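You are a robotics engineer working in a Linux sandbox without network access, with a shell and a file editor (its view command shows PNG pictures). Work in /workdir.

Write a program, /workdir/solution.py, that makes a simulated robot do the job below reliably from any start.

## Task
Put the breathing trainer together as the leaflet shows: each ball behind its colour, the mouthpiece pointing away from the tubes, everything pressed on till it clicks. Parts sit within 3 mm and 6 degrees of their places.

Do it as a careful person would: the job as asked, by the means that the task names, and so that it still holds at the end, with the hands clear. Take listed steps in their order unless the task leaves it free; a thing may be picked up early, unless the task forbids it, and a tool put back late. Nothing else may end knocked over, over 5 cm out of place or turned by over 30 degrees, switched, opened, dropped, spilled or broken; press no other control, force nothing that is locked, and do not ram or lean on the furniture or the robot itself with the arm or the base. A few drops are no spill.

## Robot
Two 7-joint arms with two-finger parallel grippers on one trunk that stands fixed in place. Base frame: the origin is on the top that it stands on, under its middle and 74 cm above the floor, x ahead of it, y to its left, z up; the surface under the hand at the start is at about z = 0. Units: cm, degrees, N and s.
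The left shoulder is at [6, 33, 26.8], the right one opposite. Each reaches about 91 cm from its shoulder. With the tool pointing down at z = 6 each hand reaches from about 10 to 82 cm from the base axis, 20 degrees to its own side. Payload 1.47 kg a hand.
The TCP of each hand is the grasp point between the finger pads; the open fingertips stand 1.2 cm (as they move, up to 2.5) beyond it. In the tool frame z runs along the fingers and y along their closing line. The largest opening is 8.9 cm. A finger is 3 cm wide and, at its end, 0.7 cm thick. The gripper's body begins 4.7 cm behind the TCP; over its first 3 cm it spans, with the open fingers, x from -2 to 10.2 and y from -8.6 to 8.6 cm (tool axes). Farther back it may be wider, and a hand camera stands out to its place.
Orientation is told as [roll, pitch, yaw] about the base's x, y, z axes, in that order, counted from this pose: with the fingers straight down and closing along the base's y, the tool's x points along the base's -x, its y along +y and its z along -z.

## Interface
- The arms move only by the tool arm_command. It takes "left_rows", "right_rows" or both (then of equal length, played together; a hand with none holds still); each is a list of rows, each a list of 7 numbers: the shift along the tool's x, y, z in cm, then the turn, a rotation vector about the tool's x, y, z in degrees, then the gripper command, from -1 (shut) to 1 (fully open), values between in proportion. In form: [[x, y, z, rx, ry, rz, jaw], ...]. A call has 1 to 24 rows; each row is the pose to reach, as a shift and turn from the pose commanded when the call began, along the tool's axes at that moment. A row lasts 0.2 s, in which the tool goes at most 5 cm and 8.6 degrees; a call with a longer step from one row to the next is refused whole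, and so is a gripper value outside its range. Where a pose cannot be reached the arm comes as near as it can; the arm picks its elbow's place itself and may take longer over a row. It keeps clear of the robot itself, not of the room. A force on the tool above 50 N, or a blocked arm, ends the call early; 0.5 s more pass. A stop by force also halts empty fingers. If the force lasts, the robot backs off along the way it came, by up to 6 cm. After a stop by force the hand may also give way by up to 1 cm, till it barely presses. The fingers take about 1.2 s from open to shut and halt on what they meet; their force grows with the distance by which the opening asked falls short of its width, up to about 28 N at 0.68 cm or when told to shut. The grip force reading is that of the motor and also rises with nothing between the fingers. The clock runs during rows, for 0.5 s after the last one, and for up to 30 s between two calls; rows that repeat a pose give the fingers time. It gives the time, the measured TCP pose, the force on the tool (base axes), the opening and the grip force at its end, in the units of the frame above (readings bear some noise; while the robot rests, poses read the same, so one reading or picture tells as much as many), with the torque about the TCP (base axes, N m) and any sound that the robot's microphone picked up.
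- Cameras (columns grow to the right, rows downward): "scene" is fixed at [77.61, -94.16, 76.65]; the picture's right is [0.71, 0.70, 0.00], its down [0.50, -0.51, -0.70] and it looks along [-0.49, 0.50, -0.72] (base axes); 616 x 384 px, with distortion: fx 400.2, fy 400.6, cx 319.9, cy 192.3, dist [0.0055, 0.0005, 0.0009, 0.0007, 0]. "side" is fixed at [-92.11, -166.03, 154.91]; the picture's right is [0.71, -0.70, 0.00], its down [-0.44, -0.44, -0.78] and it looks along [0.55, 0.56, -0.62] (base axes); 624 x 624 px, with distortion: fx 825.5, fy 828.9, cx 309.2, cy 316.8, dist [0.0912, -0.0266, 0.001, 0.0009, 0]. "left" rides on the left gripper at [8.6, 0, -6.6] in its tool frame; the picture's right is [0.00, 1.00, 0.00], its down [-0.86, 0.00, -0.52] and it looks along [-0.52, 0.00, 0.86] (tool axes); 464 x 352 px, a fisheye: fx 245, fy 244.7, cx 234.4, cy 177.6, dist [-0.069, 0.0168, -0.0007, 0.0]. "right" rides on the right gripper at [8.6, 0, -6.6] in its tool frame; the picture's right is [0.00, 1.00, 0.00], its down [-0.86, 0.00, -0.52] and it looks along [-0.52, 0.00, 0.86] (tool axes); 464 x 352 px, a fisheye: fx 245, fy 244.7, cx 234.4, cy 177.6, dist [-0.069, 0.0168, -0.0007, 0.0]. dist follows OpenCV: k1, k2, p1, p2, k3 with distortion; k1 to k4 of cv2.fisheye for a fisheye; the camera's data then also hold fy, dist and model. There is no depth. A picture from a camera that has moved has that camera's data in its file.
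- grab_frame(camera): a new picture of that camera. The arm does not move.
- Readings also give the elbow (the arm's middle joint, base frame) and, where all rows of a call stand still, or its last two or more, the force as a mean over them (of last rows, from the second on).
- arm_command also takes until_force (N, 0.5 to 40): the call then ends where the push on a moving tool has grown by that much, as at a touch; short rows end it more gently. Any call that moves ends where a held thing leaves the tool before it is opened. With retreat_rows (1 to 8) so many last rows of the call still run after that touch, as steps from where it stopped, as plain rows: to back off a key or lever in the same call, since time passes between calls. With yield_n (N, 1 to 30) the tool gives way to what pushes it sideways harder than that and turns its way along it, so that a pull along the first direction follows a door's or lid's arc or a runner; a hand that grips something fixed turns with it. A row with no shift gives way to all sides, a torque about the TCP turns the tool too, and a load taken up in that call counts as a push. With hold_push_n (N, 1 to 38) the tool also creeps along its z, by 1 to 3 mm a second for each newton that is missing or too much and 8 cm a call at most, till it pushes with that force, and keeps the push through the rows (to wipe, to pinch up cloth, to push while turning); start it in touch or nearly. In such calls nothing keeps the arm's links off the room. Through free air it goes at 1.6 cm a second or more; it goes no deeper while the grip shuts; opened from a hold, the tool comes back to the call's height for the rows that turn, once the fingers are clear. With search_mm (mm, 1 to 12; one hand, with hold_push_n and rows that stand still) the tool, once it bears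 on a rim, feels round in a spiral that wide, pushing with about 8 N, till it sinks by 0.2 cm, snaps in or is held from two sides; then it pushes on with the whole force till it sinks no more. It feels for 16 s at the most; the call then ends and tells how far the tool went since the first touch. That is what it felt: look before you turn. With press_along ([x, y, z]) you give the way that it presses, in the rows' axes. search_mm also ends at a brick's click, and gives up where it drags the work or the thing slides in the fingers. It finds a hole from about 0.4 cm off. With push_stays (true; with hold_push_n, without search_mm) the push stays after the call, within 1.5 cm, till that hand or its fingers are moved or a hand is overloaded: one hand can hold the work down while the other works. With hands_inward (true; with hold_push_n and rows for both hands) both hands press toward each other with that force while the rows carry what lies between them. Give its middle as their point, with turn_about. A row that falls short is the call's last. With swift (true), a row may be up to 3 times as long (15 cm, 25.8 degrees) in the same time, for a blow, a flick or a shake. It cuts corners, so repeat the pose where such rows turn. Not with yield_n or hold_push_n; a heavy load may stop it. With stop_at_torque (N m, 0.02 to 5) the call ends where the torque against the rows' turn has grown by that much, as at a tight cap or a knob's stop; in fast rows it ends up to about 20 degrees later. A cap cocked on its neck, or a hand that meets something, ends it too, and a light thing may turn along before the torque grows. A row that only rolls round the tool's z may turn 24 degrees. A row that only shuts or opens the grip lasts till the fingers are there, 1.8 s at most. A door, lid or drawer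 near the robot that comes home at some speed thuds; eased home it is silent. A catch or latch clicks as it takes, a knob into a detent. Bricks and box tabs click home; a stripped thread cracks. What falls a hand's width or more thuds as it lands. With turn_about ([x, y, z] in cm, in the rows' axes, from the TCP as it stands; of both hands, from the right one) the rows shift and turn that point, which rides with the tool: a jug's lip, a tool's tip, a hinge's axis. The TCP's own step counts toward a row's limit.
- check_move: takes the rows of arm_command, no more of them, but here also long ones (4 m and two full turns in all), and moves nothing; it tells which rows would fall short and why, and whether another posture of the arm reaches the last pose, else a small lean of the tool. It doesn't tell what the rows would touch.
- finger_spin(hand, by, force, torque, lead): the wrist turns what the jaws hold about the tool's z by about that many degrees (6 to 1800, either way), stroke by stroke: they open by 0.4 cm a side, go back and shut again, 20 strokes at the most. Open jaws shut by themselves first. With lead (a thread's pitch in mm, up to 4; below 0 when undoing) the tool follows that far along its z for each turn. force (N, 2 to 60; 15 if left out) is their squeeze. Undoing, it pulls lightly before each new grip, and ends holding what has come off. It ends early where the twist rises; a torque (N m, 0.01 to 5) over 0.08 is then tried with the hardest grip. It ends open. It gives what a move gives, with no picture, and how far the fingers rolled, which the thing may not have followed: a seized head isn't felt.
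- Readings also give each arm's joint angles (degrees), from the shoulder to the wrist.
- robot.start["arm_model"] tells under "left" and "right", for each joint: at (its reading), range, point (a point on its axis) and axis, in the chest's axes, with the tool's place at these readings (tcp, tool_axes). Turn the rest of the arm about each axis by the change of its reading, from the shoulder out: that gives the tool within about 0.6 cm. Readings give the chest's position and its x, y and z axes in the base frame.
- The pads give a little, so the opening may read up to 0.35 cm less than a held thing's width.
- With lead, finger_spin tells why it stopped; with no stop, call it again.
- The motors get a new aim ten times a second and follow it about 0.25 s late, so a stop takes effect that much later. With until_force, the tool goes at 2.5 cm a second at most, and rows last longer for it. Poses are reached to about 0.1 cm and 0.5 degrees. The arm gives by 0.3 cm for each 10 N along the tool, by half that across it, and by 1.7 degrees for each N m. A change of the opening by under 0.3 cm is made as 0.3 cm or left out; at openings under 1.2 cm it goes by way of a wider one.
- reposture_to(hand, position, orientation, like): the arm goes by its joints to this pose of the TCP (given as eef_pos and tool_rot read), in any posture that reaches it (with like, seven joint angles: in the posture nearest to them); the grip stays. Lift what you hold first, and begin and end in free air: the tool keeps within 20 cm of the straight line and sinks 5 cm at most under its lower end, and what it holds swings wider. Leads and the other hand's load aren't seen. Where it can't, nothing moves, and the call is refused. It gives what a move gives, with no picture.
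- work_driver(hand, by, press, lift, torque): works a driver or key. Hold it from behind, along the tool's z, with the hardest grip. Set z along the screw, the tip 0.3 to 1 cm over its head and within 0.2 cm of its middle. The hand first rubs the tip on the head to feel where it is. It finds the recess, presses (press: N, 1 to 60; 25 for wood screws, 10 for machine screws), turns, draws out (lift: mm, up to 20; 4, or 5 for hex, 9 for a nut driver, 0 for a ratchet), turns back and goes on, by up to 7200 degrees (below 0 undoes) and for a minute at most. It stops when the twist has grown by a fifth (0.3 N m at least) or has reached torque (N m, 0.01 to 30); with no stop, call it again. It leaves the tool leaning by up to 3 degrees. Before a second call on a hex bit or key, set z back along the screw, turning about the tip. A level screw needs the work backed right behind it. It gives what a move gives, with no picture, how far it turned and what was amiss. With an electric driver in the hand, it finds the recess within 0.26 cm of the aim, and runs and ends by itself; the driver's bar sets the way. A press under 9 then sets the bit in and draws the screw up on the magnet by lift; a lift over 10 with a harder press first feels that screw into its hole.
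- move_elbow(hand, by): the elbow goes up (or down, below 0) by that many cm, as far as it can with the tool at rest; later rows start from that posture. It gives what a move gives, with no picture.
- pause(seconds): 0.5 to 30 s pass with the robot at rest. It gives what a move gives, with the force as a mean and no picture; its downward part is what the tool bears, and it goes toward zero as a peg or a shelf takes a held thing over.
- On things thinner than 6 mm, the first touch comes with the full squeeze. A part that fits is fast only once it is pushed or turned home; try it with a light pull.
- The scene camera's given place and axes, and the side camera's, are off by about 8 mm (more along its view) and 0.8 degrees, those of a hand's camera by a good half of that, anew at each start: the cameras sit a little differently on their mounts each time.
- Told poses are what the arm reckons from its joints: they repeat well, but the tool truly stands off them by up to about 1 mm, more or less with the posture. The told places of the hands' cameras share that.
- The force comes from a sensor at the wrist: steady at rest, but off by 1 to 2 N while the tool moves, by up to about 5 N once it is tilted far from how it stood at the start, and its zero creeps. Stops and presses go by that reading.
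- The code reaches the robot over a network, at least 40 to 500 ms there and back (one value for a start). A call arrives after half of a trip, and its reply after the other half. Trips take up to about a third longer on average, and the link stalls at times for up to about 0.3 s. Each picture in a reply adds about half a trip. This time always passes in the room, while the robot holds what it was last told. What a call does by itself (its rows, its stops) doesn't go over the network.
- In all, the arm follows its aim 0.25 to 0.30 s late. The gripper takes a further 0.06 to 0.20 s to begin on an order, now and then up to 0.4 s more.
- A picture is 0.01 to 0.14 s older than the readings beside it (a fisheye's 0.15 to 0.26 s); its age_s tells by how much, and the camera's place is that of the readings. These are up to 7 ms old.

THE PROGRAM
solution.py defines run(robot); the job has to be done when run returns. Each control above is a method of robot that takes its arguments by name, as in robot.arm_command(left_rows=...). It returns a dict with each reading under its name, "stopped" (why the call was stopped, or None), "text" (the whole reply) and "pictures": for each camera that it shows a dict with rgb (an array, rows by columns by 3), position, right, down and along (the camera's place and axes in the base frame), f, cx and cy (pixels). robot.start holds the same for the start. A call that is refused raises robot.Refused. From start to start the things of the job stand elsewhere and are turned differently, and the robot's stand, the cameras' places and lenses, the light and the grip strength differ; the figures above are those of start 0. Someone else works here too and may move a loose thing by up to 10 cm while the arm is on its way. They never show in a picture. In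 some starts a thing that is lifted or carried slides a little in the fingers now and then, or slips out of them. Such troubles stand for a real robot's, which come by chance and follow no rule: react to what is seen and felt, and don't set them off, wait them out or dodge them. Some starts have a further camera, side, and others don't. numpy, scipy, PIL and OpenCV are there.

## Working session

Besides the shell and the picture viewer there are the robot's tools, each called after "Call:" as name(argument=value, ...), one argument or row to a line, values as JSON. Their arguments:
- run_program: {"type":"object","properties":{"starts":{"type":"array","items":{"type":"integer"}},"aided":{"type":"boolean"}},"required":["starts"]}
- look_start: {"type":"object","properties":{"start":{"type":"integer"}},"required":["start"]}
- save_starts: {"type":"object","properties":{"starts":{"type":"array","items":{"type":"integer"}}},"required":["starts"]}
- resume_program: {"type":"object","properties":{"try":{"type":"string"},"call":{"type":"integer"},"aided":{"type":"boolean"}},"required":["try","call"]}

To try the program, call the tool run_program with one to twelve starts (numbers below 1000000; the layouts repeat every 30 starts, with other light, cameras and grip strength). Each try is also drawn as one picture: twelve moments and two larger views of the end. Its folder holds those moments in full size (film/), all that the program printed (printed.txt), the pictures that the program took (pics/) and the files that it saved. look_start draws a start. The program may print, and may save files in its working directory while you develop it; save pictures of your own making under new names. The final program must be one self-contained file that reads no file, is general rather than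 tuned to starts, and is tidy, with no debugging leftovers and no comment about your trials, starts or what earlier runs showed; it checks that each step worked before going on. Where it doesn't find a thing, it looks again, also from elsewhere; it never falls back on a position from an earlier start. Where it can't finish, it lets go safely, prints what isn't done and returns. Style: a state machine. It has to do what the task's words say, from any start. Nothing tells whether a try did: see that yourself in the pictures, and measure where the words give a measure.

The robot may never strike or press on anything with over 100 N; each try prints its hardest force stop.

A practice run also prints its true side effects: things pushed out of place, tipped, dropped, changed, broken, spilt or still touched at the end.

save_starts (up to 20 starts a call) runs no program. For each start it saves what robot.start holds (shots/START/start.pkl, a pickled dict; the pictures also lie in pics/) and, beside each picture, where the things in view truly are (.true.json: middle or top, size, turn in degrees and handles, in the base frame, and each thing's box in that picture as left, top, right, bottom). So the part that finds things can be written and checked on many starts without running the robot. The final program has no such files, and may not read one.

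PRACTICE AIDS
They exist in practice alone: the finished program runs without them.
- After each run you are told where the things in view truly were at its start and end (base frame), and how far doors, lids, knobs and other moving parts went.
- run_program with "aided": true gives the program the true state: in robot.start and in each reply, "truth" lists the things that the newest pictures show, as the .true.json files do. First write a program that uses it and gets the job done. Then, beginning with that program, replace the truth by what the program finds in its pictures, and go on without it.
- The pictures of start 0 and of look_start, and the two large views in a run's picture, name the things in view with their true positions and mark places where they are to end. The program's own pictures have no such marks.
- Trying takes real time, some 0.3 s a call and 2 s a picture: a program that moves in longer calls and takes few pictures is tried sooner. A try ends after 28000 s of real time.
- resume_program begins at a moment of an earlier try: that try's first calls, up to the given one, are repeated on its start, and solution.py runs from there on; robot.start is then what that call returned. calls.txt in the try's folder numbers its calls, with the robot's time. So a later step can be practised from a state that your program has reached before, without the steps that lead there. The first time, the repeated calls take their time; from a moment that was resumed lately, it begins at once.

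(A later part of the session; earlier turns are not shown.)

```bash
cd /workdir; cat src/a_geometry.py src/b_body.py src/c_arm.py
```

```text
"""Puts the breathing trainer together with the right arm and its hand camera.

Lengths are in cm, angles in degrees, forces in N. A pose is a 4 x 4 matrix.
"""
import re
from collections import namedtuple
from contextlib import suppress
from enum import Enum, auto
from functools import lru_cache
from itertools import compress, islice, permutations, product

import cv2
import numpy as np
from numpy.linalg import inv, norm
from scipy import ndimage
from scipy.spatial import ConvexHull
from scipy.spatial.transform import Rotation


class Trouble(Exception):
    """A step did not go as it should."""


# ---------------------------------------------------------------- geometry

UP = np.array([0.0, 0.0, 1.0])


def rot_z(angle):
    c, s = np.cos(np.radians(angle)), np.sin(np.radians(angle))
    turn = np.zeros(np.shape(angle) + (3, 3))
    turn[..., 0, 0], turn[..., 0, 1], turn[..., 1, 0], turn[..., 1, 1], turn[..., 2, 2] = c, -s, s, c, 1
    return turn


def rot_y(angle):
    c, s = np.cos(np.radians(angle)), np.sin(np.radians(angle))
    turn = np.zeros(np.shape(angle) + (3, 3))
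    turn[..., 0, 0], turn[..., 0, 2], turn[..., 2, 0], turn[..., 2, 2], turn[..., 1, 1] = c, s, -s, c, 1
    return turn


def rot_vector(vector):
    return Rotation.from_rotvec(vector, degrees=True).as_matrix()


def pose(position=(0, 0, 0), turn=np.eye(3)):
    result = np.eye(4)
    result[:3, :3], result[:3, 3] = turn, position
    return result


def level(x=0.0, y=0.0, z=0.0, yaw=0.0):
    return pose((x, y, z), rot_z(yaw))


def shifted(frame, shift):
    return pose(frame[:3, 3] + shift, frame[:3, :3])


def apply(frame, points):
    return np.asarray(points, float) @ frame[:3, :3].T + frame[:3, 3]


def unit(vectors):
    return vectors / (norm(vectors, axis=-1, keepdims=True) + 1e-12)


def bearing(vector):
    return np.degrees(np.arctan2(vector[1], vector[0]))


def wrap(angle):
    return (angle + 180) % 360 - 180


def between(first, second):
    """The angle between two directions."""
    return np.degrees(np.arccos(np.clip(unit(first) @ unit(second), -1, 1)))


def apart(first, second):
    """The distance between the origins of two poses."""
    return norm(first[:3, 3] - second[:3, 3])


def step_between(first, second):
    """Shift and rotation vector from one pose to another, in the axes of the first."""
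    change = inv(first) @ second
    return np.r_[change[:3, 3], Rotation.from_matrix(change[:3, :3]).as_rotvec(degrees=True)]


def circle(radius, z=0.0, x=0.0, y=0.0, count=32):
    angles = np.linspace(0, 2 * np.pi, count, endpoint=False)
    return np.c_[x + radius * np.cos(angles), y + radius * np.sin(angles), np.full(count, z)]


# A solid is a rectangle, grown by a radius and drawn out along its z: a box or a cylinder.
Solid = namedtuple("Solid", "frame half radius")


def box(length, width, bottom, top, x=0.0, y=0.0):
    return Solid(level(x, y, (bottom + top) / 2), (length / 2, width / 2, (top - bottom) / 2), 0.0)


def cylinder(radius, bottom, top, x=0.0, y=0.0):
    return Solid(level(x, y, (bottom + top) / 2), (0.0, 0.0, (top - bottom) / 2), radius)


def put(frame, solids):
    return [solid._replace(frame=frame @ solid.frame) for solid in solids]


def skin(solids, spacing=1.3):
    """Points spread over the sides of some solids."""
    points = []
    for frame, half, radius in solids:
        xs, ys, zs = (np.linspace(-h, h, int(2 * h / spacing) + 2) for h in half)
        rim = circle(radius, count=8)[:, :2] if radius else [
            (x, y) for x in xs for y in ys if abs(x) == half[0] or abs(y) == half[1]]
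        points.append(apply(frame, [(x, y, z) for x, y in rim for z in zs]))
    return np.vstack(points)


class Obstacles:
    """Tells how far points are from the nearest of some solids."""

    def __init__(self, solids):
        frames = np.array([inv(solid.frame) for solid in solids], np.float32)
        self.turns = frames[:, :3, :3].transpose(1, 2, 0)
        self.shifts = frames[:, :3, 3].T
        self.halves = np.array([solid.half for solid in solids], np.float32).T
        self.radii = np.array([solid.radius for solid in solids], np.float32)

    def distance(self, points):
        flat = points.reshape(-1, 3).astype(np.float32)
        x, y, z = (abs(flat @ self.turns[i] + self.shifts[i]) - self.halves[i] for i in range(3))
        side = np.sqrt(x.clip(0) ** 2 + y.clip(0) ** 2) + np.minimum(np.maximum(x, y), 0) - self.radii
        total = np.sqrt(side.clip(0) ** 2 + z.clip(0) ** 2) + np.minimum(np.maximum(side, z), 0)
        return total.min(axis=1).reshape(points.shape[:-1])


# ---------------------------------------------------------------- the robot's body

SHOULDER = np.array([6.0, -33.0, 26.8])
UPPER_ARM = np.array([5.25, 0.0, 29.3])
FOREARM = np.array([-7.75, 0.0, 34.25])
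HAND = np.array([-7.6, 0.0, 24.68])
JOINT_LOW = np.array([-165, -110, -60, 5, -130, 8, -163])
JOINT_HIGH = np.array([165, 110, 60, 176, 130, 170, 163])
RAISED_JOINTS = np.array([-22.0, 0.0, 112.0, 0.0, 90.0])
CAMERA = pose((8.6, 0.0, -6.6), rot_y(-31.1) @ rot_z(90))
WIDEST_GAP = 8.9
PAD_HALF_WIDTH = 1.5

ROBOT_SOLIDS = [
    cylinder(4.9, 0, 32, 6, -33), cylinder(6.4, 0, 1.6, 6, -33), box(5, 6, 0, 6, -1, -33),
    cylinder(9, 14, 62, 6, 33), cylinder(6.4, 0, 14, 6, 33), cylinder(8, 14, 45, 8.6, 40),
    cylinder(5.2, 0, 7.5), box(22, 5.2, 7, 10.2, -3.6),
    Solid(pose((-11, 0, 53.5), rot_y(-14.8)), (0.0, 0.0, 45.0), 2.4),
]

# Balls (x, y, z, radius) that fill the links, by the number of the joint that carries them.
SHOULDER_BALLS = {2: [(0, 7.5, 0, 4.7), (0, 7.5, 4, 4.7), (0, 7, 8, 4.7), (0, 0, 6, 4.3), (0, 3, 12, 4.5),
                      (0, 0, 16, 4.5), (0, 0, 21, 4.5)]}
ARM_BALLS = {4: [(0, 0, 0, 4.6), (0, -7, 0, 4.6), (-4, -6, 7, 4.2), (-7.75, 0, 14, 4.2)],
             5: [(0, 0, -15, 4.0), (0, -3, -10, 4.0), (0, -5.5, -5, 3.8), (0, -5.5, 0, 3.8)],
             6: [(0, 0, 0, 4.0), (-7.6, 0, -1, 4.2), (-7.6, 0, 4, 4.0)]}


def tool_turn(heading, lean=0.0):
    """Fingers down, the camera toward the heading, the wrist leaning toward the camera's side."""
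    return rot_z(heading) @ rot_y(lean) @ np.diag([1.0, -1.0, -1.0])


def link_poses(joints):
    """The pose of each link of the right arm; the last one is the tool's."""
    turns = [np.eye(3)]
    for number, angle in enumerate(joints + np.r_[np.zeros(6), 180]):
        turns.append(turns[-1] @ (rot_y if number % 2 else rot_z)(angle))
    elbow = SHOULDER + turns[3] @ UPPER_ARM
    wrist = elbow + turns[4] @ FOREARM
    origins = [SHOULDER] * 3 + [elbow] * 2 + [wrist] * 2 + [wrist + turns[6] @ HAND]
    return [pose(origin, turn) for origin, turn in zip(origins, turns)]


def posture(tool):
    """The least twisted joint angles that give this tool pose, or None."""
    q7 = np.arange(-162.0, 163.0, 2.0)
    hand = tool[:3, :3] @ rot_z(-q7 - 180)
    reach = tool[:3, 3] - hand @ HAND - SHOULDER
    upper, fore = norm(UPPER_ARM), norm(FOREARM)
    bend = ((reach ** 2).sum(axis=1) - upper ** 2 - fore ** 2) / (2 * upper * fore)
    q4 = np.degrees(np.arccos(bend.clip(-1, 1)) + np.arctan2(*UPPER_ARM[::2]) - np.arctan2(*FOREARM[::2]))
    in_forearm = rot_y(-q4) @ UPPER_ARM + FOREARM
    in_hand = np.einsum("nji,nj->ni", hand, reach)
    share = in_forearm[:, 2] / np.hypot(in_hand[:, 0], in_hand[:, 2])
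    solvable = (abs(bend) < 1) & (abs(share) < 1)
    found = []
    for branch in (1, -1):
        q6 = wrap(np.degrees(np.arctan2(-in_hand[:, 0], in_hand[:, 2]) + branch * np.arccos(share.clip(-1, 1))))
        q5 = wrap(bearing(in_forearm.T) - bearing(np.einsum("nij,nj->in", rot_y(q6), in_hand)))
        turn = hand @ rot_y(-q6) @ rot_z(-q5) @ rot_y(-q4)
        sign = np.where(turn[:, 2, 0] < 0, 1, -1)
        q1 = bearing(sign * turn[:, :2, 2].T)
        q2 = sign * np.degrees(np.arccos(turn[:, 2, 2].clip(-1, 1)))
        q3 = bearing([-sign * turn[:, 2, 0], sign * turn[:, 2, 1]])
        joints = np.c_[q1, q2, q3, q4, q5, q6, q7]
        found += list(joints[solvable & ((joints > JOINT_LOW) & (joints < JOINT_HIGH)).all(axis=1)])
    return found[np.argmin(strain(np.array(found)))] if found else None


def strain(joints):
    """How awkward a posture is; 0 is at ease."""
    size = abs(joints.T)
    return (2 * (size[1] - 72).clip(0) + size[2] + 3 * (size[3] - 168).clip(0) + 0.3 * size[4]
            + 2 * (25 - size[5]).clip(0) + 2 * (size[6] - 135).clip(0)) / 40


def tip_reach(gap):
    """How far the fingertips stand beyond the TCP at an opening."""
    return np.sqrt(5.5 ** 2 - (gap / 2 - 0.9) ** 2) - 3.0


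@lru_cache(maxsize=None)
def hand_balls(gap):
    """Balls (x, y, z, radius, wanted clearance) that fill the hand, in the tool's frame."""
    half, tip = gap / 2, tip_reach(gap)
    elbow_y, elbow_z = 3.6 + 0.81 * half, -3.8 - 0.67 * half
    quarter = [(x, half + y, tip, 0, 0.12) for x in (0, PAD_HALF_WIDTH) for y in (0, 0.7)]
    quarter += [(x, half + r, tip - back, r, 0.15) for x, r, back in (
        (0.4, 0.4, 0.6), (1.1, 0.4, 0.6), (0.3, 0.55, 1.4), (0.95, 0.55, 1.4),
        (0, 0.65, 2.3), (0.85, 0.65, 2.3), (0, 0.7, 3.3), (0.8, 0.7, 3.3))]
    quarter += [(0.5, y, z, 1.2, 0.3) for y, z in np.linspace((half + 1.3, tip - 4.7), (elbow_y, elbow_z), 3)]
    quarter += [(0.5, (elbow_y + 3.5) / 2, elbow_z - 1.8, 1.3, 0.3), (0, 1, -6.7, 2.1, 0.4), (0, 3, -6.7, 2.1, 0.4),
                (0, 2, -10, 3.1, 0.5), (0, 1.3, -14, 3.7, 0.8), (0, 0, -18, 4.0, 1.0)]
    balls = {(sx * x, sy * y, *rest) for x, y, *rest in quarter for sx in (1, -1) for sy in (1, -1)}
    balls |= {(-5.2, y, z, 0.6, 0.5) for y in (-1.2, 1.2) for z in (-8.2, -10.8)}
    balls |= {(8.9, 0, -8, 1.9, 0.6), (6.8, 0, -9.6, 1.4, 0.6), (4.8, 0, -11, 1.4, 0.6)}
    return np.array(sorted(balls), float)


def link_balls(links, table):
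    return np.vstack([np.c_[apply(links[number], np.array(balls)[:, :3]), np.array(balls)[:, 3]]
                      for number, balls in table.items()])


def hand_room(tools, balls, obstacles):
    """The clearance to spare at each of some tool poses; below 0 there is too little."""
    tools = np.array(tools)
    points = np.einsum("nij,kj->nki", tools[:, :3, :3], balls[:, :3]) + tools[:, None, :3, 3]
    needed = balls[:, 3] + balls[:, 4]
    to_table = (points[..., 2] - needed).min(axis=1)
    room = (obstacles.distance(points) - needed).min(axis=1)
    return np.where(to_table < 0, np.minimum(to_table, room), room)


def arm_room(joints, balls, obstacles):
    """The clearance to spare between the arm and the room, and between its own two ends."""
    links = link_poses(joints)
    arm, shoulder = link_balls(links, ARM_BALLS), link_balls(links, SHOULDER_BALLS)
    to_room = np.minimum(obstacles.distance(arm[:, :3]), arm[:, 2]) - arm[:, 3] - 1.2
    far_end = np.vstack([arm[-5:], np.c_[apply(links[7], balls[:, :3]), balls[:, 3]]])
    to_self = norm(far_end[:, None, :3] - shoulder[:, :3], axis=2) - far_end[:, 3:] - shoulder[:, 3] - 1.0
    return min(to_room.min(), to_self.min())


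# ---------------------------------------------------------------- driving the arm

READING_TO_TOOL = np.diag([-1.0, 1.0, -1.0])
# The left arm folds up and turns round to the back, where it leaves the right one the most room.
LEFT_ARM_WAY = (
    {"position": [26.0, 58.0, 42.0], "orientation": [0.0, 0.0, -120.0]},
    {"position": [1.7, 57.0, 46.0], "orientation": [0.0, 0.0, -80.0], "like": [-100, -45, 0, 120, 0, 105, 0]},
    {"position": [-33.0, 47.0, 46.0], "orientation": [0.0, 0.0, -20.0], "like": [-160, -8, 0, 85, 0, 105, 0]})
START_HEIGHT = 38.0
MOST_ROWS = 24
TOUCH = 6.0
GIVE = 0.05


class NoWay(Trouble):
    """The arm cannot get to a posture."""


def tool_pose(reading, hand):
    turn = Rotation.from_euler("xyz", reading[hand + "_tool_rot"], degrees=True).as_matrix()
    return pose(reading[hand + "_eef_pos"], turn @ READING_TO_TOOL)


def straight_rows(step, jaw, pace):
    count = int(max(norm(step[:3]) / pace, norm(step[3:]) / 6)) + 1
    return [[*map(float, step * (row + 1) / count), jaw] for row in range(count)]


class Arm:
    """The right arm and its latest readings. While it holds a part, every call checks the hold."""

    def __init__(self, robot):
        self.robot = robot
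        self.jaw = 1.0
        self.held_width = None
        self.clicked = False
        self.popped = False
        self._note(robot.start)

    def _note(self, reply):
        self.tool = tool_pose(reply, "right")
        self.joints = np.array(reply["right_joint angles"], float)
        self.gap = reply["right_finger_gap"]
        self.force = np.array(reply["right_ft_force"], float)
        self.torque = np.array(reply["right_torque"], float) * 100
        self.clicked |= bool(re.search(r"heard:.*(snap|click)", reply.get("text", "")))
        self.popped |= bool(re.search(r"heard:.*pop", reply.get("text", "")))
        if self.held_width and self.gap < self.held_width - 0.7:
            self.held_width = None
            raise Trouble("the part slipped out of the fingers")
        return not reply.get("stopped")

    def _command(self, rows, **options):
        return self._note(self.robot.arm_command(right_rows=rows, **options))

    def rise_and_park_left(self):
        for hand in ("left", "right"):
            tool = tool_pose(self.robot.start, hand)
            rise = step_between(tool, shifted(tool, UP * max(START_HEIGHT - tool[2, 3], 0)))
            self._note(self.robot.arm_command(**{hand + "_rows": straight_rows(rise, 1.0, 2.5)}))
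        for station in LEFT_ARM_WAY:
            self._note(self.robot.reposture_to(hand="left", **station))

    def glide(self, goal, touch=None, pace=2.0):
        """Goes straight to a pose; False if a touch or a block ended the move."""
        options = {"until_force": touch} if touch else {}
        for _ in range(4):
            rows = straight_rows(step_between(self.tool, goal), self.jaw, pace)
            if not self._command(rows[:MOST_ROWS], **options):
                return False
            if len(rows) <= MOST_ROWS:
                break
        return True

    def reach(self, goal, touch=None, within=0.25, tip=(0, 0, 0)):
        """Goes straight to a pose and makes sure that a point of the tool, its tip, is there."""
        target = apply(goal, tip)
        for _ in range(4):
            if not self.glide(goal, touch):
                raise Trouble("the hand met something on its way")
            miss, twist = target - apply(self.tool, tip), norm(step_between(self.tool, goal)[3:])
            if twist < 0.9:
                if norm(miss) < within:
                    return
                goal = shifted(self.tool, miss)
        if norm(miss) > within + 0.25 or twist > 2.5:
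            raise Trouble("the arm fell short of a pose")

    def land(self, goal):
        """Comes down gently on a pose; a light touch just short of it will do."""
        if self.glide(goal, TOUCH):
            self.reach(goal, TOUCH, within=0.15)
        elif apart(self.tool, goal) < 0.35:
            self.ease_off()
        else:
            raise Trouble("the hand met something on its way down")

    def sink(self, depth, force):
        """Goes slowly straight down till it pushes with a force; False if it met none within the depth."""
        step = step_between(self.tool, shifted(self.tool, -UP * (depth + force * GIVE)))
        pace = max(0.08, norm(step) / (MOST_ROWS - 1))
        return not self._command(straight_rows(step, self.jaw, pace), until_force=force)

    def bear_down(self, depth, tip):
        """Leans lightly on what lies below. Tells where it bears, as a level step from a point of the tool."""
        floor, free_force, free_torque = self.tool[2, 3] - depth, self.force, self.torque
        self.sink(depth, 2.5)
        for _ in range(8):
            push = self.force[2] - free_force[2]
            if push > TOUCH or self.clicked or self.tool[2, 3] < floor:
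                break
            self.glide(shifted(self.tool, -UP * (TOUCH + 2 - push) * GIVE * 0.8))
        force = self.force - free_force
        torque = self.torque - free_torque - np.cross(self.tool[:3, :3] @ tip, force)
        return np.array([-torque[1], torque[0]]) / max(force[2], TOUCH)

    def ease_off(self):
        """Rises till the hand no longer presses."""
        for _ in range(3):
            if self.force[2] > 3:
                self.glide(shifted(self.tool, UP * (self.force[2] - 1) * GIVE * 0.7))

    def swing(self, joints):
        """Goes by the joints to a posture; False if the robot finds no way."""
        tool = link_poses(joints)[7]
        angles = Rotation.from_matrix(tool[:3, :3] @ READING_TO_TOOL).as_euler("xyz", degrees=True)
        try:
            reply = self.robot.reposture_to(hand="right", position=tool[:3, 3].tolist(),
                                            orientation=angles.tolist(), like=joints.tolist())
        except self.robot.Refused:
            return False
        if not self._note(reply):
            raise Trouble("the arm was stopped in mid-swing")
        return True

    def open_to(self, gap):
        self.held_width = None
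        self.jaw = float(min(gap / WIDEST_GAP, 1) * 2 - 1)
        self._command([[0, 0, 0, 0, 0, 0, self.jaw]] * 2)

    def close_on(self, width):
        self.jaw = -1.0
        self._command([[0, 0, 0, 0, 0, 0, self.jaw]] * 3)
        if not width - 0.5 < self.gap < width + 0.3:
            raise Trouble(f"the fingers closed to {self.gap:.1f} cm, not {width:.1f}")
        self.held_width = self.gap

    def wait(self, seconds):
        self._note(self.robot.pause(seconds=seconds))

    def picture(self):
        self.wait(0.5)
        return self.robot.grab_frame(camera="right")["pictures"]["right"]
```

```bash
cd /workdir; cat src/d_vision.py src/e_parts.py
```

```text
# ---------------------------------------------------------------- pictures and fitting shapes to them

# How to get a channel from a white-balanced picture, the least step at an edge, and the least value inside it.
Channel = namedtuple("Channel", "formula step inside", defaults=(-np.inf,))
CHANNELS = {
    "blue": Channel(lambda r, g, b: b - r, 0.10, 0.15),
    "tint": Channel(lambda r, g, b: (b - r).clip(-0.02, 0.16), 0.025),
    "ink": Channel(lambda r, g, b: 0.85 * b - 1.15 * r, 0.035),
    "shade": Channel(lambda r, g, b: -(r + g) / 2, 0.06),
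    "red": Channel(lambda r, g, b: r - g - 1.5 * (g - b).clip(0), 0.10, 0.15),
    "orange": Channel(lambda r, g, b: np.minimum(2 * (r - g) - (g - b).clip(0), 2.5 * (g - b)), 0.10, 0.12),
    "yellow": Channel(lambda r, g, b: np.minimum(g - b - 0.6 * (r - g).clip(0), r - b), 0.07, 0.10),
    "green": Channel(lambda r, g, b: g - np.maximum(r, b), 0.06, 0.08),
    "paint": Channel(lambda r, g, b: np.maximum(r, g) - b, 0.12),
    "band": Channel(lambda r, g, b: g - r, 0.04),
    "white": Channel(lambda r, g, b: np.minimum(np.minimum(r, g), b), 0.10),
    "dark": Channel(lambda r, g, b: -b, 0.12),
}
SEEN_THROUGH_TUBES = ("ink", "red", "yellow", "green")
LOST_AGAINST_BLUE = ("tint", "ink")


class Lens:
    """What is learnt about the hand camera: its true seat on the mount, and its colour cast."""

    def __init__(self, start):
        self.mount = inv(tool_pose(start, "right")) @ told_camera(start["pictures"]["right"])
        self.offset = np.eye(4)
        self.cast = np.ones(3)


def told_camera(picture):
    axes = np.c_[picture["right"], picture["down"], picture["along"]]
    return pose(picture["position"], Rotation.from_matrix(axes).as_matrix())


class View:
    """A picture of the hand camera. Its blockers are the (pose, body) pairs of the hand."""

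    def __init__(self, picture, lens, gap):
        self.picture, self.lens = picture, lens
        self.told = told_camera(picture)
        self.tool = self.told @ inv(lens.mount)
        self.blockers = [(self.tool, body) for body in hand_bodies(round(gap, 1))]
        lit = ndimage.binary_opening(picture["rgb"].max(axis=2) < 22, iterations=3, border_value=1) == 0
        self.usable = ndimage.binary_erosion(lit, iterations=5).astype(np.float32)
        self.channels = {}

    @property
    def camera(self):
        return self.told @ self.lens.offset

    def channel(self, name):
        key = name, *self.lens.cast
        if key not in self.channels:
            rgb = (self.picture["rgb"] / self.lens.cast).astype(np.float32)
            rgb /= np.median(rgb[self.usable > 0].mean(axis=1))
            self.channels[key] = CHANNELS[name].formula(*rgb.transpose(2, 0, 1))
        return self.channels[key]

    def pixels(self, points, camera=None):
        x, y, z = np.moveaxis(apply(inv(self.camera if camera is None else camera), points), -1, 0)
        aside = np.hypot(x, y) + 1e-9
        angle = np.minimum(np.arctan2(aside, z), 1.6)
        scale = angle * np.polyval([*self.picture["dist"][::-1], 1], angle ** 2) / aside
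        return np.stack([self.picture["f"] * x * scale + self.picture["cx"],
                         self.picture["fy"] * y * scale + self.picture["cy"]], axis=-1)

    def shows(self, pixels):
        return read(self.usable, pixels) > 0.99


def read(image, pixels):
    """An image's values at some places between its pixels; 0 outside."""
    places = np.moveaxis(pixels, -1, 0)[::-1]
    return ndimage.map_coordinates(image, places, order=1, prefilter=False)


class Body:
    """A convex piece of a thing. With a channel, its outline is an edge to look for."""

    ridge = False

    def __init__(self, cloud, channel=None, clear=False):
        hull = ConvexHull(np.vstack(cloud))
        self.channel, self.clear = channel, clear
        self.planes = np.unique(hull.equations.round(5), axis=0)
        self.centre = hull.points[hull.vertices].mean(axis=0)
        self.size = norm(hull.points - self.centre, axis=1).max()
        face, corner = np.nonzero(hull.neighbors > np.arange(len(hull.neighbors))[:, None])
        self.faces = hull.equations[face], hull.equations[hull.neighbors[face, corner]]
        self.ends = [hull.points[hull.simplices[face, (corner + k) % 3]] for k in (1, 2)]

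    def edges(self, eye):
        """The two ends and the outward direction of each piece of the outline."""
        on_outline = (self.faces[0] @ np.r_[eye, 1] > 0) != (self.faces[1] @ np.r_[eye, 1] > 0)
        first, second = (ends[on_outline] for ends in self.ends)
        outward = unit(np.cross(second - first, first - eye))
        return first, second, outward * np.sign(((first - self.centre) * outward).sum(axis=1))[:, None]

    def met_at(self, eye, points, grown):
        """Where the rays from the eye to some points enter the body: 1 at the point, infinite if never."""
        rays = points - eye
        result = np.full(len(points), np.inf)
        near = norm(np.cross(unit(rays), self.centre - eye), axis=1) < self.size + 2 * abs(grown)
        if near.any():
            slope = rays[near] @ self.planes[:, :3].T + 1e-12
            crossing = (grown - self.planes @ np.r_[eye, 1]) / slope
            enter = np.where(slope < 0, crossing, -np.inf).max(axis=1)
            leave = np.where(slope > 0, crossing, np.inf).min(axis=1)
            result[near] = np.where((enter < leave) & (leave > 0), enter, np.inf)
        return result


class Ring:
    """A loop on a thing: the rim of a flat "spot", a band's "top" or "bottom", a thin "line" or its near "arc"."""

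    def __init__(self, style, channel, points):
        self.channel, self.ridge = channel, style in ("line", "arc")
        self.centre, self.points = points.mean(axis=0), points
        radial = unit(points - self.centre)
        axial = unit(np.cross(np.roll(radial, 1, axis=0), radial))
        self.outward = {"top": axial, "bottom": -axial}.get(style, radial)
        self.facing = {"spot": axial, "line": None}.get(style, radial)

    def edges(self, eye):
        seen = slice(None) if self.facing is None else (unit(eye - self.points) * self.facing).sum(axis=1) > 0.2
        return self.points[seen], np.roll(self.points, 1, axis=0)[seen], self.outward[seen]


def corners(xs, ys, zs):
    return np.array([(x, y, z) for x in xs for y in ys for z in zs], float)


@lru_cache(maxsize=None)
def hand_bodies(gap):
    half, tip = gap / 2, tip_reach(gap)
    width = (-PAD_HALF_WIDTH, PAD_HALF_WIDTH)
    bodies = [Body([corners((-2.2, 2.2), (-5, 5), (-4.7, -9))])]
    for side in (1, -1):
        root = corners(width, (side * half, side * (half + 1.8)), (tip - 3.8,))
        bodies.append(Body([root, corners(width, (side * half, side * (half + 0.8)), (tip,))]))
        bodies.append(Body([root, corners(width, (side * 0.8, side * (4.9 + 0.81 * half)), (-3.2 - 0.67 * half, -8))]))
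    return bodies


def unblocked(eye, points, blockers, channel=None, grown=0.15):
    """Which points are neither hidden by a blocker nor seen against one that looks alike."""
    free = np.ones(len(points), bool)
    for frame, body in blockers:
        blends = channel and (body.channel == channel or body.channel == "blue" and channel in LOST_AGAINST_BLUE)
        if blends or not (body.clear and channel in SEEN_THROUGH_TUBES):
            to_body = inv(frame)
            met = body.met_at(apply(to_body, eye), apply(to_body, points), grown)
            free &= met > (1e9 if blends else 1 - 2 * abs(grown) / norm(points - eye, axis=1))
    return free


def bodies_at(frame, shape):
    return [(frame, piece) for piece in shape if isinstance(piece, Body)]


def edge_points(piece, shape, eye, spacing):
    """Points on a piece's edge as seen from the eye, a given angle apart, with the ways along and out."""
    first, second, outward = piece.edges(eye)
    if not len(first):
        return first, second, outward
    lengths = np.r_[0, norm(unit(first - eye) - unit(second - eye), axis=1).cumsum()]
    count = int(np.clip(lengths[-1] / spacing, 10, 120))
    along = np.interp((np.arange(count) + 0.5) / count * lengths[-1], lengths, np.arange(len(lengths)))
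    index = along.astype(int)
    direction = second[index] - first[index]
    points = first[index] + direction * (along - index)[:, None]
    own = [pair for pair in bodies_at(np.eye(4), shape) if pair[1] is not piece]
    keep = unblocked(eye, points, own, piece.channel, -0.04 if isinstance(piece, Ring) else 0.03)
    return points[keep], unit(direction)[keep], outward[index][keep]


def edge_samples(piece, shape, frame, view, blockers):
    """Points on a piece's edge that the view shows: in the thing's frame, in the picture, and their normals."""
    eye = view.camera[:3, 3]
    points, direction, outward = edge_points(piece, shape, apply(inv(frame), eye), 0.01)
    here, ahead, outside = view.pixels(apply(frame, [points, points + 0.01 * direction, points + 0.01 * outward]))
    normals = unit((ahead - here)[:, ::-1] * (1, -1))
    normals *= np.where(((outside - here) * normals).sum(axis=1) < 0, -1, 1)[:, None]
    keep = view.shows(here) & unblocked(eye, apply(frame, points), view.blockers + blockers, piece.channel)
    return points[keep], here[keep], normals[keep]


def edge_offsets(view, piece, pixels, normals, span):
    """How far along each normal the edge lies in the picture; NaN where there is none."""
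    steps = np.arange(-span - 4, span + 4.1, 0.5)
    profiles = read(view.channel(piece.channel), pixels[:, None] + normals[:, None] * steps[:, None])
    if piece.ridge:
        smooth = ndimage.gaussian_filter1d(profiles, 1.8, axis=1, mode="nearest")
        flanks = np.roll(smooth, 7, axis=1), np.roll(smooth, -7, axis=1)
        is_line = smooth - np.maximum(*flanks) > 0.3 * (smooth - np.minimum(*flanks))
        response = (smooth - sum(flanks) / 2) * np.where(ndimage.maximum_filter1d(is_line, 3, axis=1), 1.5, 0)
    else:
        response = -ndimage.gaussian_filter1d(profiles, 1.6, axis=1, order=1, mode="nearest") * 5
    before, middle, after = response[:, 7:-9], response[:, 8:-8], response[:, 9:-7]
    peaks = (middle >= before) & (middle > after) & (middle > CHANNELS[piece.channel].step)
    peaks &= profiles[:, 4:-12] > CHANNELS[piece.channel].inside
    best = np.argmax(peaks * middle * (1 - 0.6 * (steps[8:-8] / span) ** 2), axis=1)
    before, middle, after, found = (a[np.arange(len(best)), best] for a in (before, middle, after, peaks))
    fraction = 0.25 * (before - after) / np.minimum(before - 2 * middle + after, -1e-9)
    return np.where(found, steps[8:-8][best] + fraction, np.nan)


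def small_move(values):
    return pose(values[:3], rot_vector(values[3:]))


# score: the share of the expected edges that were found in place; seen: how many points were tried.
Fit = namedtuple("Fit", "pose score seen")


def fit_shape(shape, guess, views, freedom, blockers=(), spans=(8, 4, 2), pivot=None, calibrate=False):
    """Moves a shape till its edges lie on those in the views.

    freedom tells how far it is expected to shift along and turn about the pivot's axes.
    With calibrate, the camera's seat on its mount is corrected as well.
    """
    if pivot is None:
        pivot = pose(apply(guess, shape[0].centre))
    if not views:
        return Fit(guess, 0.0, 0)
    lens = views[0].lens
    spread = np.r_[freedom, np.array([0.4, 0.4, 0.4, 0.5, 0.5, 0.5]) * calibrate]
    scales = np.diag(spread)[:, spread > 0]
    values, first_offset = np.zeros(scales.shape[1]), lens.offset

    def poses(values):
        change = scales @ values
        return pivot @ small_move(change[:6]) @ inv(pivot) @ guess, first_offset @ small_move(change[6:])

    def misses(values):
        frame, offset = poses(values)
        return np.concatenate([((view.pixels(apply(frame, points), view.told @ offset) - found) * normals).sum(axis=1)
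                               for view, points, found, normals in matches])

    for span in spans:
        frame, matches, owners = poses(values)[0], [], []
        for view in views:
            parts = []
            for number, piece in enumerate(shape):
                if piece.channel:
                    points, pixels, normals = edge_samples(piece, shape, frame, view, list(blockers))
                    if len(points):
                        offsets = edge_offsets(view, piece, pixels, normals, span)
                        parts.append((points, pixels + normals * offsets[:, None], normals))
                        owners += [number] * len(points)
            if parts:
                matches.append((view, *map(np.vstack, zip(*parts))))
        if len(owners) < 8:
            return Fit(guess, 0.0, 0)
        for _ in range(3):
            miss = misses(values)
            slopes = np.nan_to_num([(misses(values + 1e-3 * e) - miss) * 1e3 for e in np.eye(len(values))]).T
            miss = np.nan_to_num(miss)
            weighted = slopes.T / (1 + (4 * miss / span) ** 2)
            values = values - np.linalg.solve(weighted @ slopes + np.eye(len(values)), weighted @ miss + values)
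        lens.offset = poses(values)[1]
    ranges = np.concatenate([norm(apply(frame, points) - view.camera[:3, 3], axis=1) for view, points, _, _ in matches])
    hits = np.bincount(owners, np.nan_to_num(abs(misses(values)), nan=9) < np.maximum(1.0, 20 / ranges))
    tried = np.bincount(owners).clip(1e-9)
    score = np.exp(np.average(np.log(0.15 + hits / tried), weights=np.sqrt(tried))) - 0.15
    return Fit(poses(values)[0], score, len(owners))


class Grid:
    """Square cells over a part of the table."""

    def __init__(self, low, high, cell):
        self.cell = cell
        self.x, self.y = np.meshgrid(np.arange(low[0], high[0], cell), np.arange(low[1], high[1], cell), indexing="ij")

    def points(self, z=0.0):
        return np.dstack([self.x, self.y, np.full(self.x.shape, z)])

    def project(self, view, image, z):
        """An image laid on the level plane at a height, and how well the view shows each cell."""
        points, eye = self.points(z), view.camera[:3, 3]
        pixels = view.pixels(points)
        shown = view.shows(pixels)
        shown[shown] = unblocked(eye, points[shown], view.blockers)
        return read(image, pixels), shown * (30 / norm(points - eye, axis=2)) ** 4

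    def contrast(self, image, inner, outers, enough):
        """For a stencil at each cell: the share of its inner points that stand out from their outer ones."""
        steps = np.round(np.array([inner, *outers]) / self.cell).astype(int)
        edge, (rows, columns) = abs(steps).max(), image.shape
        padded = np.pad(image, edge, mode="edge")
        total = np.zeros(image.shape, np.float32)
        for group in steps.transpose(1, 0, 2) + edge:
            inside, *outside = (padded[i:i + rows, j:j + columns] for i, j in group)
            total += (inside - np.maximum(outside[0], outside[-1])).clip(-enough / 4, enough)
        return total / (enough * len(inner))

    def peaks(self, scores, count, least):
        """The (x, y, layer) of the highest separate peaks in a stack of score maps."""
        best = scores.max(axis=0)
        rows, columns = np.nonzero((best == ndimage.maximum_filter(best, int(3 / self.cell))) & (best > least))
        order = np.argsort(-best[rows, columns])[:count]
        return [(self.x[i, j], self.y[i, j], scores[:, i, j].argmax()) for i, j in zip(rows[order], columns[order])]


def likely_poses(shape, rest, floor, views, low, high):
    """Poses at which the pictures, laid on a level plane, show the outline that the shape has from above."""
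    piece = shape[0]
    eye = apply(inv(rest.pose), 100 * UP)
    edges = [edge_points(other, shape, eye, 0.003) for other in shape if other.channel == piece.channel]
    points, _, outward = (np.vstack(arrays) for arrays in zip(*edges))
    chosen = np.linspace(0, len(points) - 1, min(len(points), 24)).astype(int)
    points, outward = apply(rest.pose, points[chosen]), unit(outward[chosen] @ rest.pose[:2, :3].T)
    depths = (0, -0.3, 0.3) if piece.ridge else (-0.6, 1.2)
    grid = Grid(low, high, 0.12 if piece.ridge else 0.35)
    stencil = np.array([points[:, :2] + depth * outward for depth in depths])
    yaws = np.arange(0, rest.period, 10 if rest.period == 180 else 20) if rest.period else [0]
    scores, weights = np.zeros((len(yaws), *grid.x.shape)), 0.03
    for view in views:
        image, weight = grid.project(view, view.channel(piece.channel), floor + np.median(points[:, 2]))
        if weight.max() > 0.05:
            weights = weights + weight
            for layer, yaw in zip(scores, yaws):
                inner, *outers = stencil @ rot_z(yaw)[:2, :2].T
                layer += weight * grid.contrast(image, inner, outers, 2 * CHANNELS[piece.channel].step)
    turns = (0, 180) if rest.period == 180 else (0,)
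    return [level(x, y, floor, yaws[layer] + turn) @ rest.pose
            for x, y, layer in grid.peaks(scores / weights, 6 if piece.ridge else 4, 0.25) for turn in turns]


# ---------------------------------------------------------------- the parts

# A way to lie: the pose on the table, the turn after which it looks the same, the heights of the surfaces
# to look on, and what shows of the part then, if that is not its shape.
Rest = namedtuple("Rest", "pose period floors shape", defaults=((0.0,), None))
# A way to be held. closing is None for any diameter; sink is how far the fingertips pass the point;
# rolls tells that the part's turn about its own axis matters, and that the pads do not fix it.
Grip = namedtuple("Grip", "point closing width sink rolls", defaults=(False,))
# rests: upright first, then ever harder to get up from; grips: the one that seats the part first;
# least_score: what a fit must reach to be believed; form: "round", "ball" or None;
# entry: how deep the part goes into its seat; force: what it takes to make it click;
# hint: whether a part that bears on its seat's rim must go toward that point (1) or away from it (-1);
# held_shape: what shows of it between the fingers, if that is not its shape.
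Kind = namedtuple("Kind", "name shape solids rests least_score grips form entry force hint held_shape",
                  defaults=((), None, 0.0, 0.0, 0, None))

COLOURS = ("red", "yellow", "green")
SOCKETS = ((-4.9, 2.4), (-1.1, 2.4), (2.7, 2.4))
DOTS = ((-4.9, -0.2), (-1.11, -0.2), (2.28, -0.2))
DOT_TOP = 1.67
PORT = (4.8, -3.0)
POST = (5.7, 2.4)
PEG_PLACES = tuple(product((-6.0, 0.0, 6.0), (-4.0, 4.0)))
PLATE_TOP = 1.46
TRAY_TOP = 0.65
FLOORS = np.array([0.0, TRAY_TOP, PLATE_TOP])
ALONG_X, ALONG_Y, ALONG_Z = np.eye(3)


def drum(*levels):
    """The rings of a round body, from (radius, height) pairs."""
    return [circle(radius, z) for radius, z in levels]


def dome(radius, z, height, angles):
    return [(radius * np.cos(angle), z + height * np.sin(angle)) for angle in np.radians(angles)]


def oval(half_width, half_height, distance):
    """A ring of the mouthpiece's spout."""
    return apply(pose((0, 0, 2.03), rot_vector((82, 0, 0))), circle(1, distance) * (half_width, half_height, 1))


def fallen(kind, *turns, period=360):
    """A kind with more rests: turned over by some rotation vectors, and touching the table."""
    cloud = np.vstack([piece.ends[0] for piece in kind.shape if isinstance(piece, Body)])
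    frames = [pose(turn=rot_vector(turn)) @ pose(-kind.shape[0].centre) for turn in turns]
    return kind._replace(rests=kind.rests + [
        Rest(shifted(frame, -UP * apply(frame, cloud)[:, 2].min()), period) for frame in frames])


BASE = Kind(
    "base",
    [Body([corners((-7.54, 7.54), (-5.34, 5.34), (0.45, PLATE_TOP))], "blue"),
     Body([corners((-0.75, 0.75), (-1.25, 1.25), (PLATE_TOP, 13.03)) + (*POST, 0)], "blue"),
     Body([circle(0.5, z, *POST) for z in (13.0, 13.7)], "blue"),
     Ring("spot", "dark", circle(0.91, 2.7, *PORT)),
     *(Ring("spot", "paint", circle(0.42, DOT_TOP, *dot)) for dot in DOTS)],
    [box(15.2, 10.8, 0, 1.5), box(11.2, 3.6, 0, 2.1, *SOCKETS[1]), cylinder(1.35, 0, 2.7, *PORT),
     box(1.6, 2.7, 0, 13.7, *POST)],
    [Rest(level(), 180)], 0.55, [Grip((*POST, 10.5), ALONG_Y, 2.6, 1.5)])
TRAY = Kind(
    "tray", [Body([corners((-9, 9), (-7, 7), (0, TRAY_TOP))], "white")], [box(18, 14, 0, 0.6)],
    [Rest(level(), 180)], 0.45)
TUBE = fallen(Kind(
    "tube",
    [Body(drum((1.35, 0), (1.35, 11.5)), "tint", clear=True), Ring("line", "ink", circle(1.42, 10.42)),
     Ring("arc", "ink", circle(1.42, 1.08))],
    [cylinder(1.4, 0, 11.5)],
    [Rest(level(), 0, (TRAY_TOP, 0.0), [Ring("line", "ink", circle(1.42, 10.42))])], 0.42,
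    [Grip((0, 0, 10.5), None, 2.8, 2.2), Grip((0, 0, 9.5), None, 2.8, 0.5)], "round", 0.65, 17, -1,
    [Ring("line", "shade", circle(1.42, 10.42)), Ring("arc", "shade", circle(1.42, 1.08))]),
    (0, 90, 0), period=180)
BALLS = {colour: Kind(
    colour + " ball", [Body(drum(*dome(1.02, 0, 1.02, np.arange(-82.5, 90, 15))), colour)],
    [cylinder(1.05, -1.05, 1.05)], [Rest(level(z=1.05), 0, (TRAY_TOP, 0.0))], 0.6,
    [Grip((0, 0, 0), None, 2.1, 0.6)], "ball") for colour in COLOURS}
COVER = Kind(
    "cover",
    [Body([corners((-7.07, 7.07), (-1.96, 1.96), (0, 1.8))], "blue"),
     Ring("spot", "white", circle(0.82, 1.8, POST[0]))],
    [box(14.2, 4, 0, 1.8)], [Rest(level(), 180)], 0.6,
    [Grip((x, 0, 0.9), ALONG_Y, 4.0, 0.6) for x in (0, -5.5, 5.5)], None, 0.65, 21)
FILTER = fallen(Kind(
    "filter",
    [Body(drum((1.86, 1.45), (1.86, 2.72)), "white"), Body(drum((0.87, 0), (0.87, 1.5)), "white"),
     Body(drum((0.74, 2.7), (0.74, 3.85))), Ring("bottom", "band", circle(1.86, 1.8)),
     Ring("top", "band", circle(1.86, 2.2)), Ring("spot", "dark", circle(0.52, 3.85))],
    [cylinder(1.9, 1.3, 2.6), cylinder(0.86, 0, 3.85)], [Rest(level(), 0)], 0.5,
    [Grip((0, 0, 1.92), None, 3.8, 1.0)], "round", 1.1, 17, -1),
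    *np.outer((55, 126, 180, 90), ALONG_Y))
MOUTHPIECE = fallen(Kind(
    "mouthpiece",
    [Body(drum((1.22, 0), *dome(1.22, 2.4, 0.69, (0, 20, 40, 60, 80))), "orange"),
     Body([oval(1.07, 0.54, 0.3), oval(0.95, 0.44, 3.15)], "orange"),
     Body([oval(1.1, 0.59, 3.15), oval(1.1, 0.59, 3.35)], "orange"), Ring("spot", "shade", oval(0.83, 0.33, 3.35))],
    [cylinder(1.25, 0, 3.1), box(2.2, 3.4, 1.5, 3.05, 0, -1.7)], [Rest(level(), 360)], 0.5,
    [Grip((0, 0, 1.5), ALONG_X, 2.5, 1.0, True), Grip((0, -1.05, 2.2), ALONG_Y, 4.6, 0.6),
     Grip((0, 0, 1.5), ALONG_Z, 3.1, 0.6)], None, 1.0, 12, 1),
    (41, 0, 0), *np.outer((94, -94, 148, -148, 180), ALONG_Y))


class Step:
    """A step of the leaflet: a part's seat in the base's frame, and the pose at which it is let go."""

    def __init__(self, name, kind, seat, drop=0.0):
        self.name, self.kind, self.seat, self.release = name, kind, seat, shifted(seat, UP * drop)


def leaflet_steps(colours):
    """The steps in their order, given the colours of the dots in front of the sockets."""
    return [
        *(Step(f"tube behind the {colour} dot", TUBE, level(*socket, 1.65)) for colour, socket in zip(colours, SOCKETS)),
        *(Step(f"{colour} ball", BALLS[colour], level(*socket, 2.7), 11.5) for colour, socket in zip(colours, SOCKETS)),
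        Step("cover", COVER, level(0, POST[1], 12.5)),
        Step("filter", FILTER, level(*PORT, 1.55)),
        Step("mouthpiece", MOUTHPIECE, level(*PORT, 4.4))]
```

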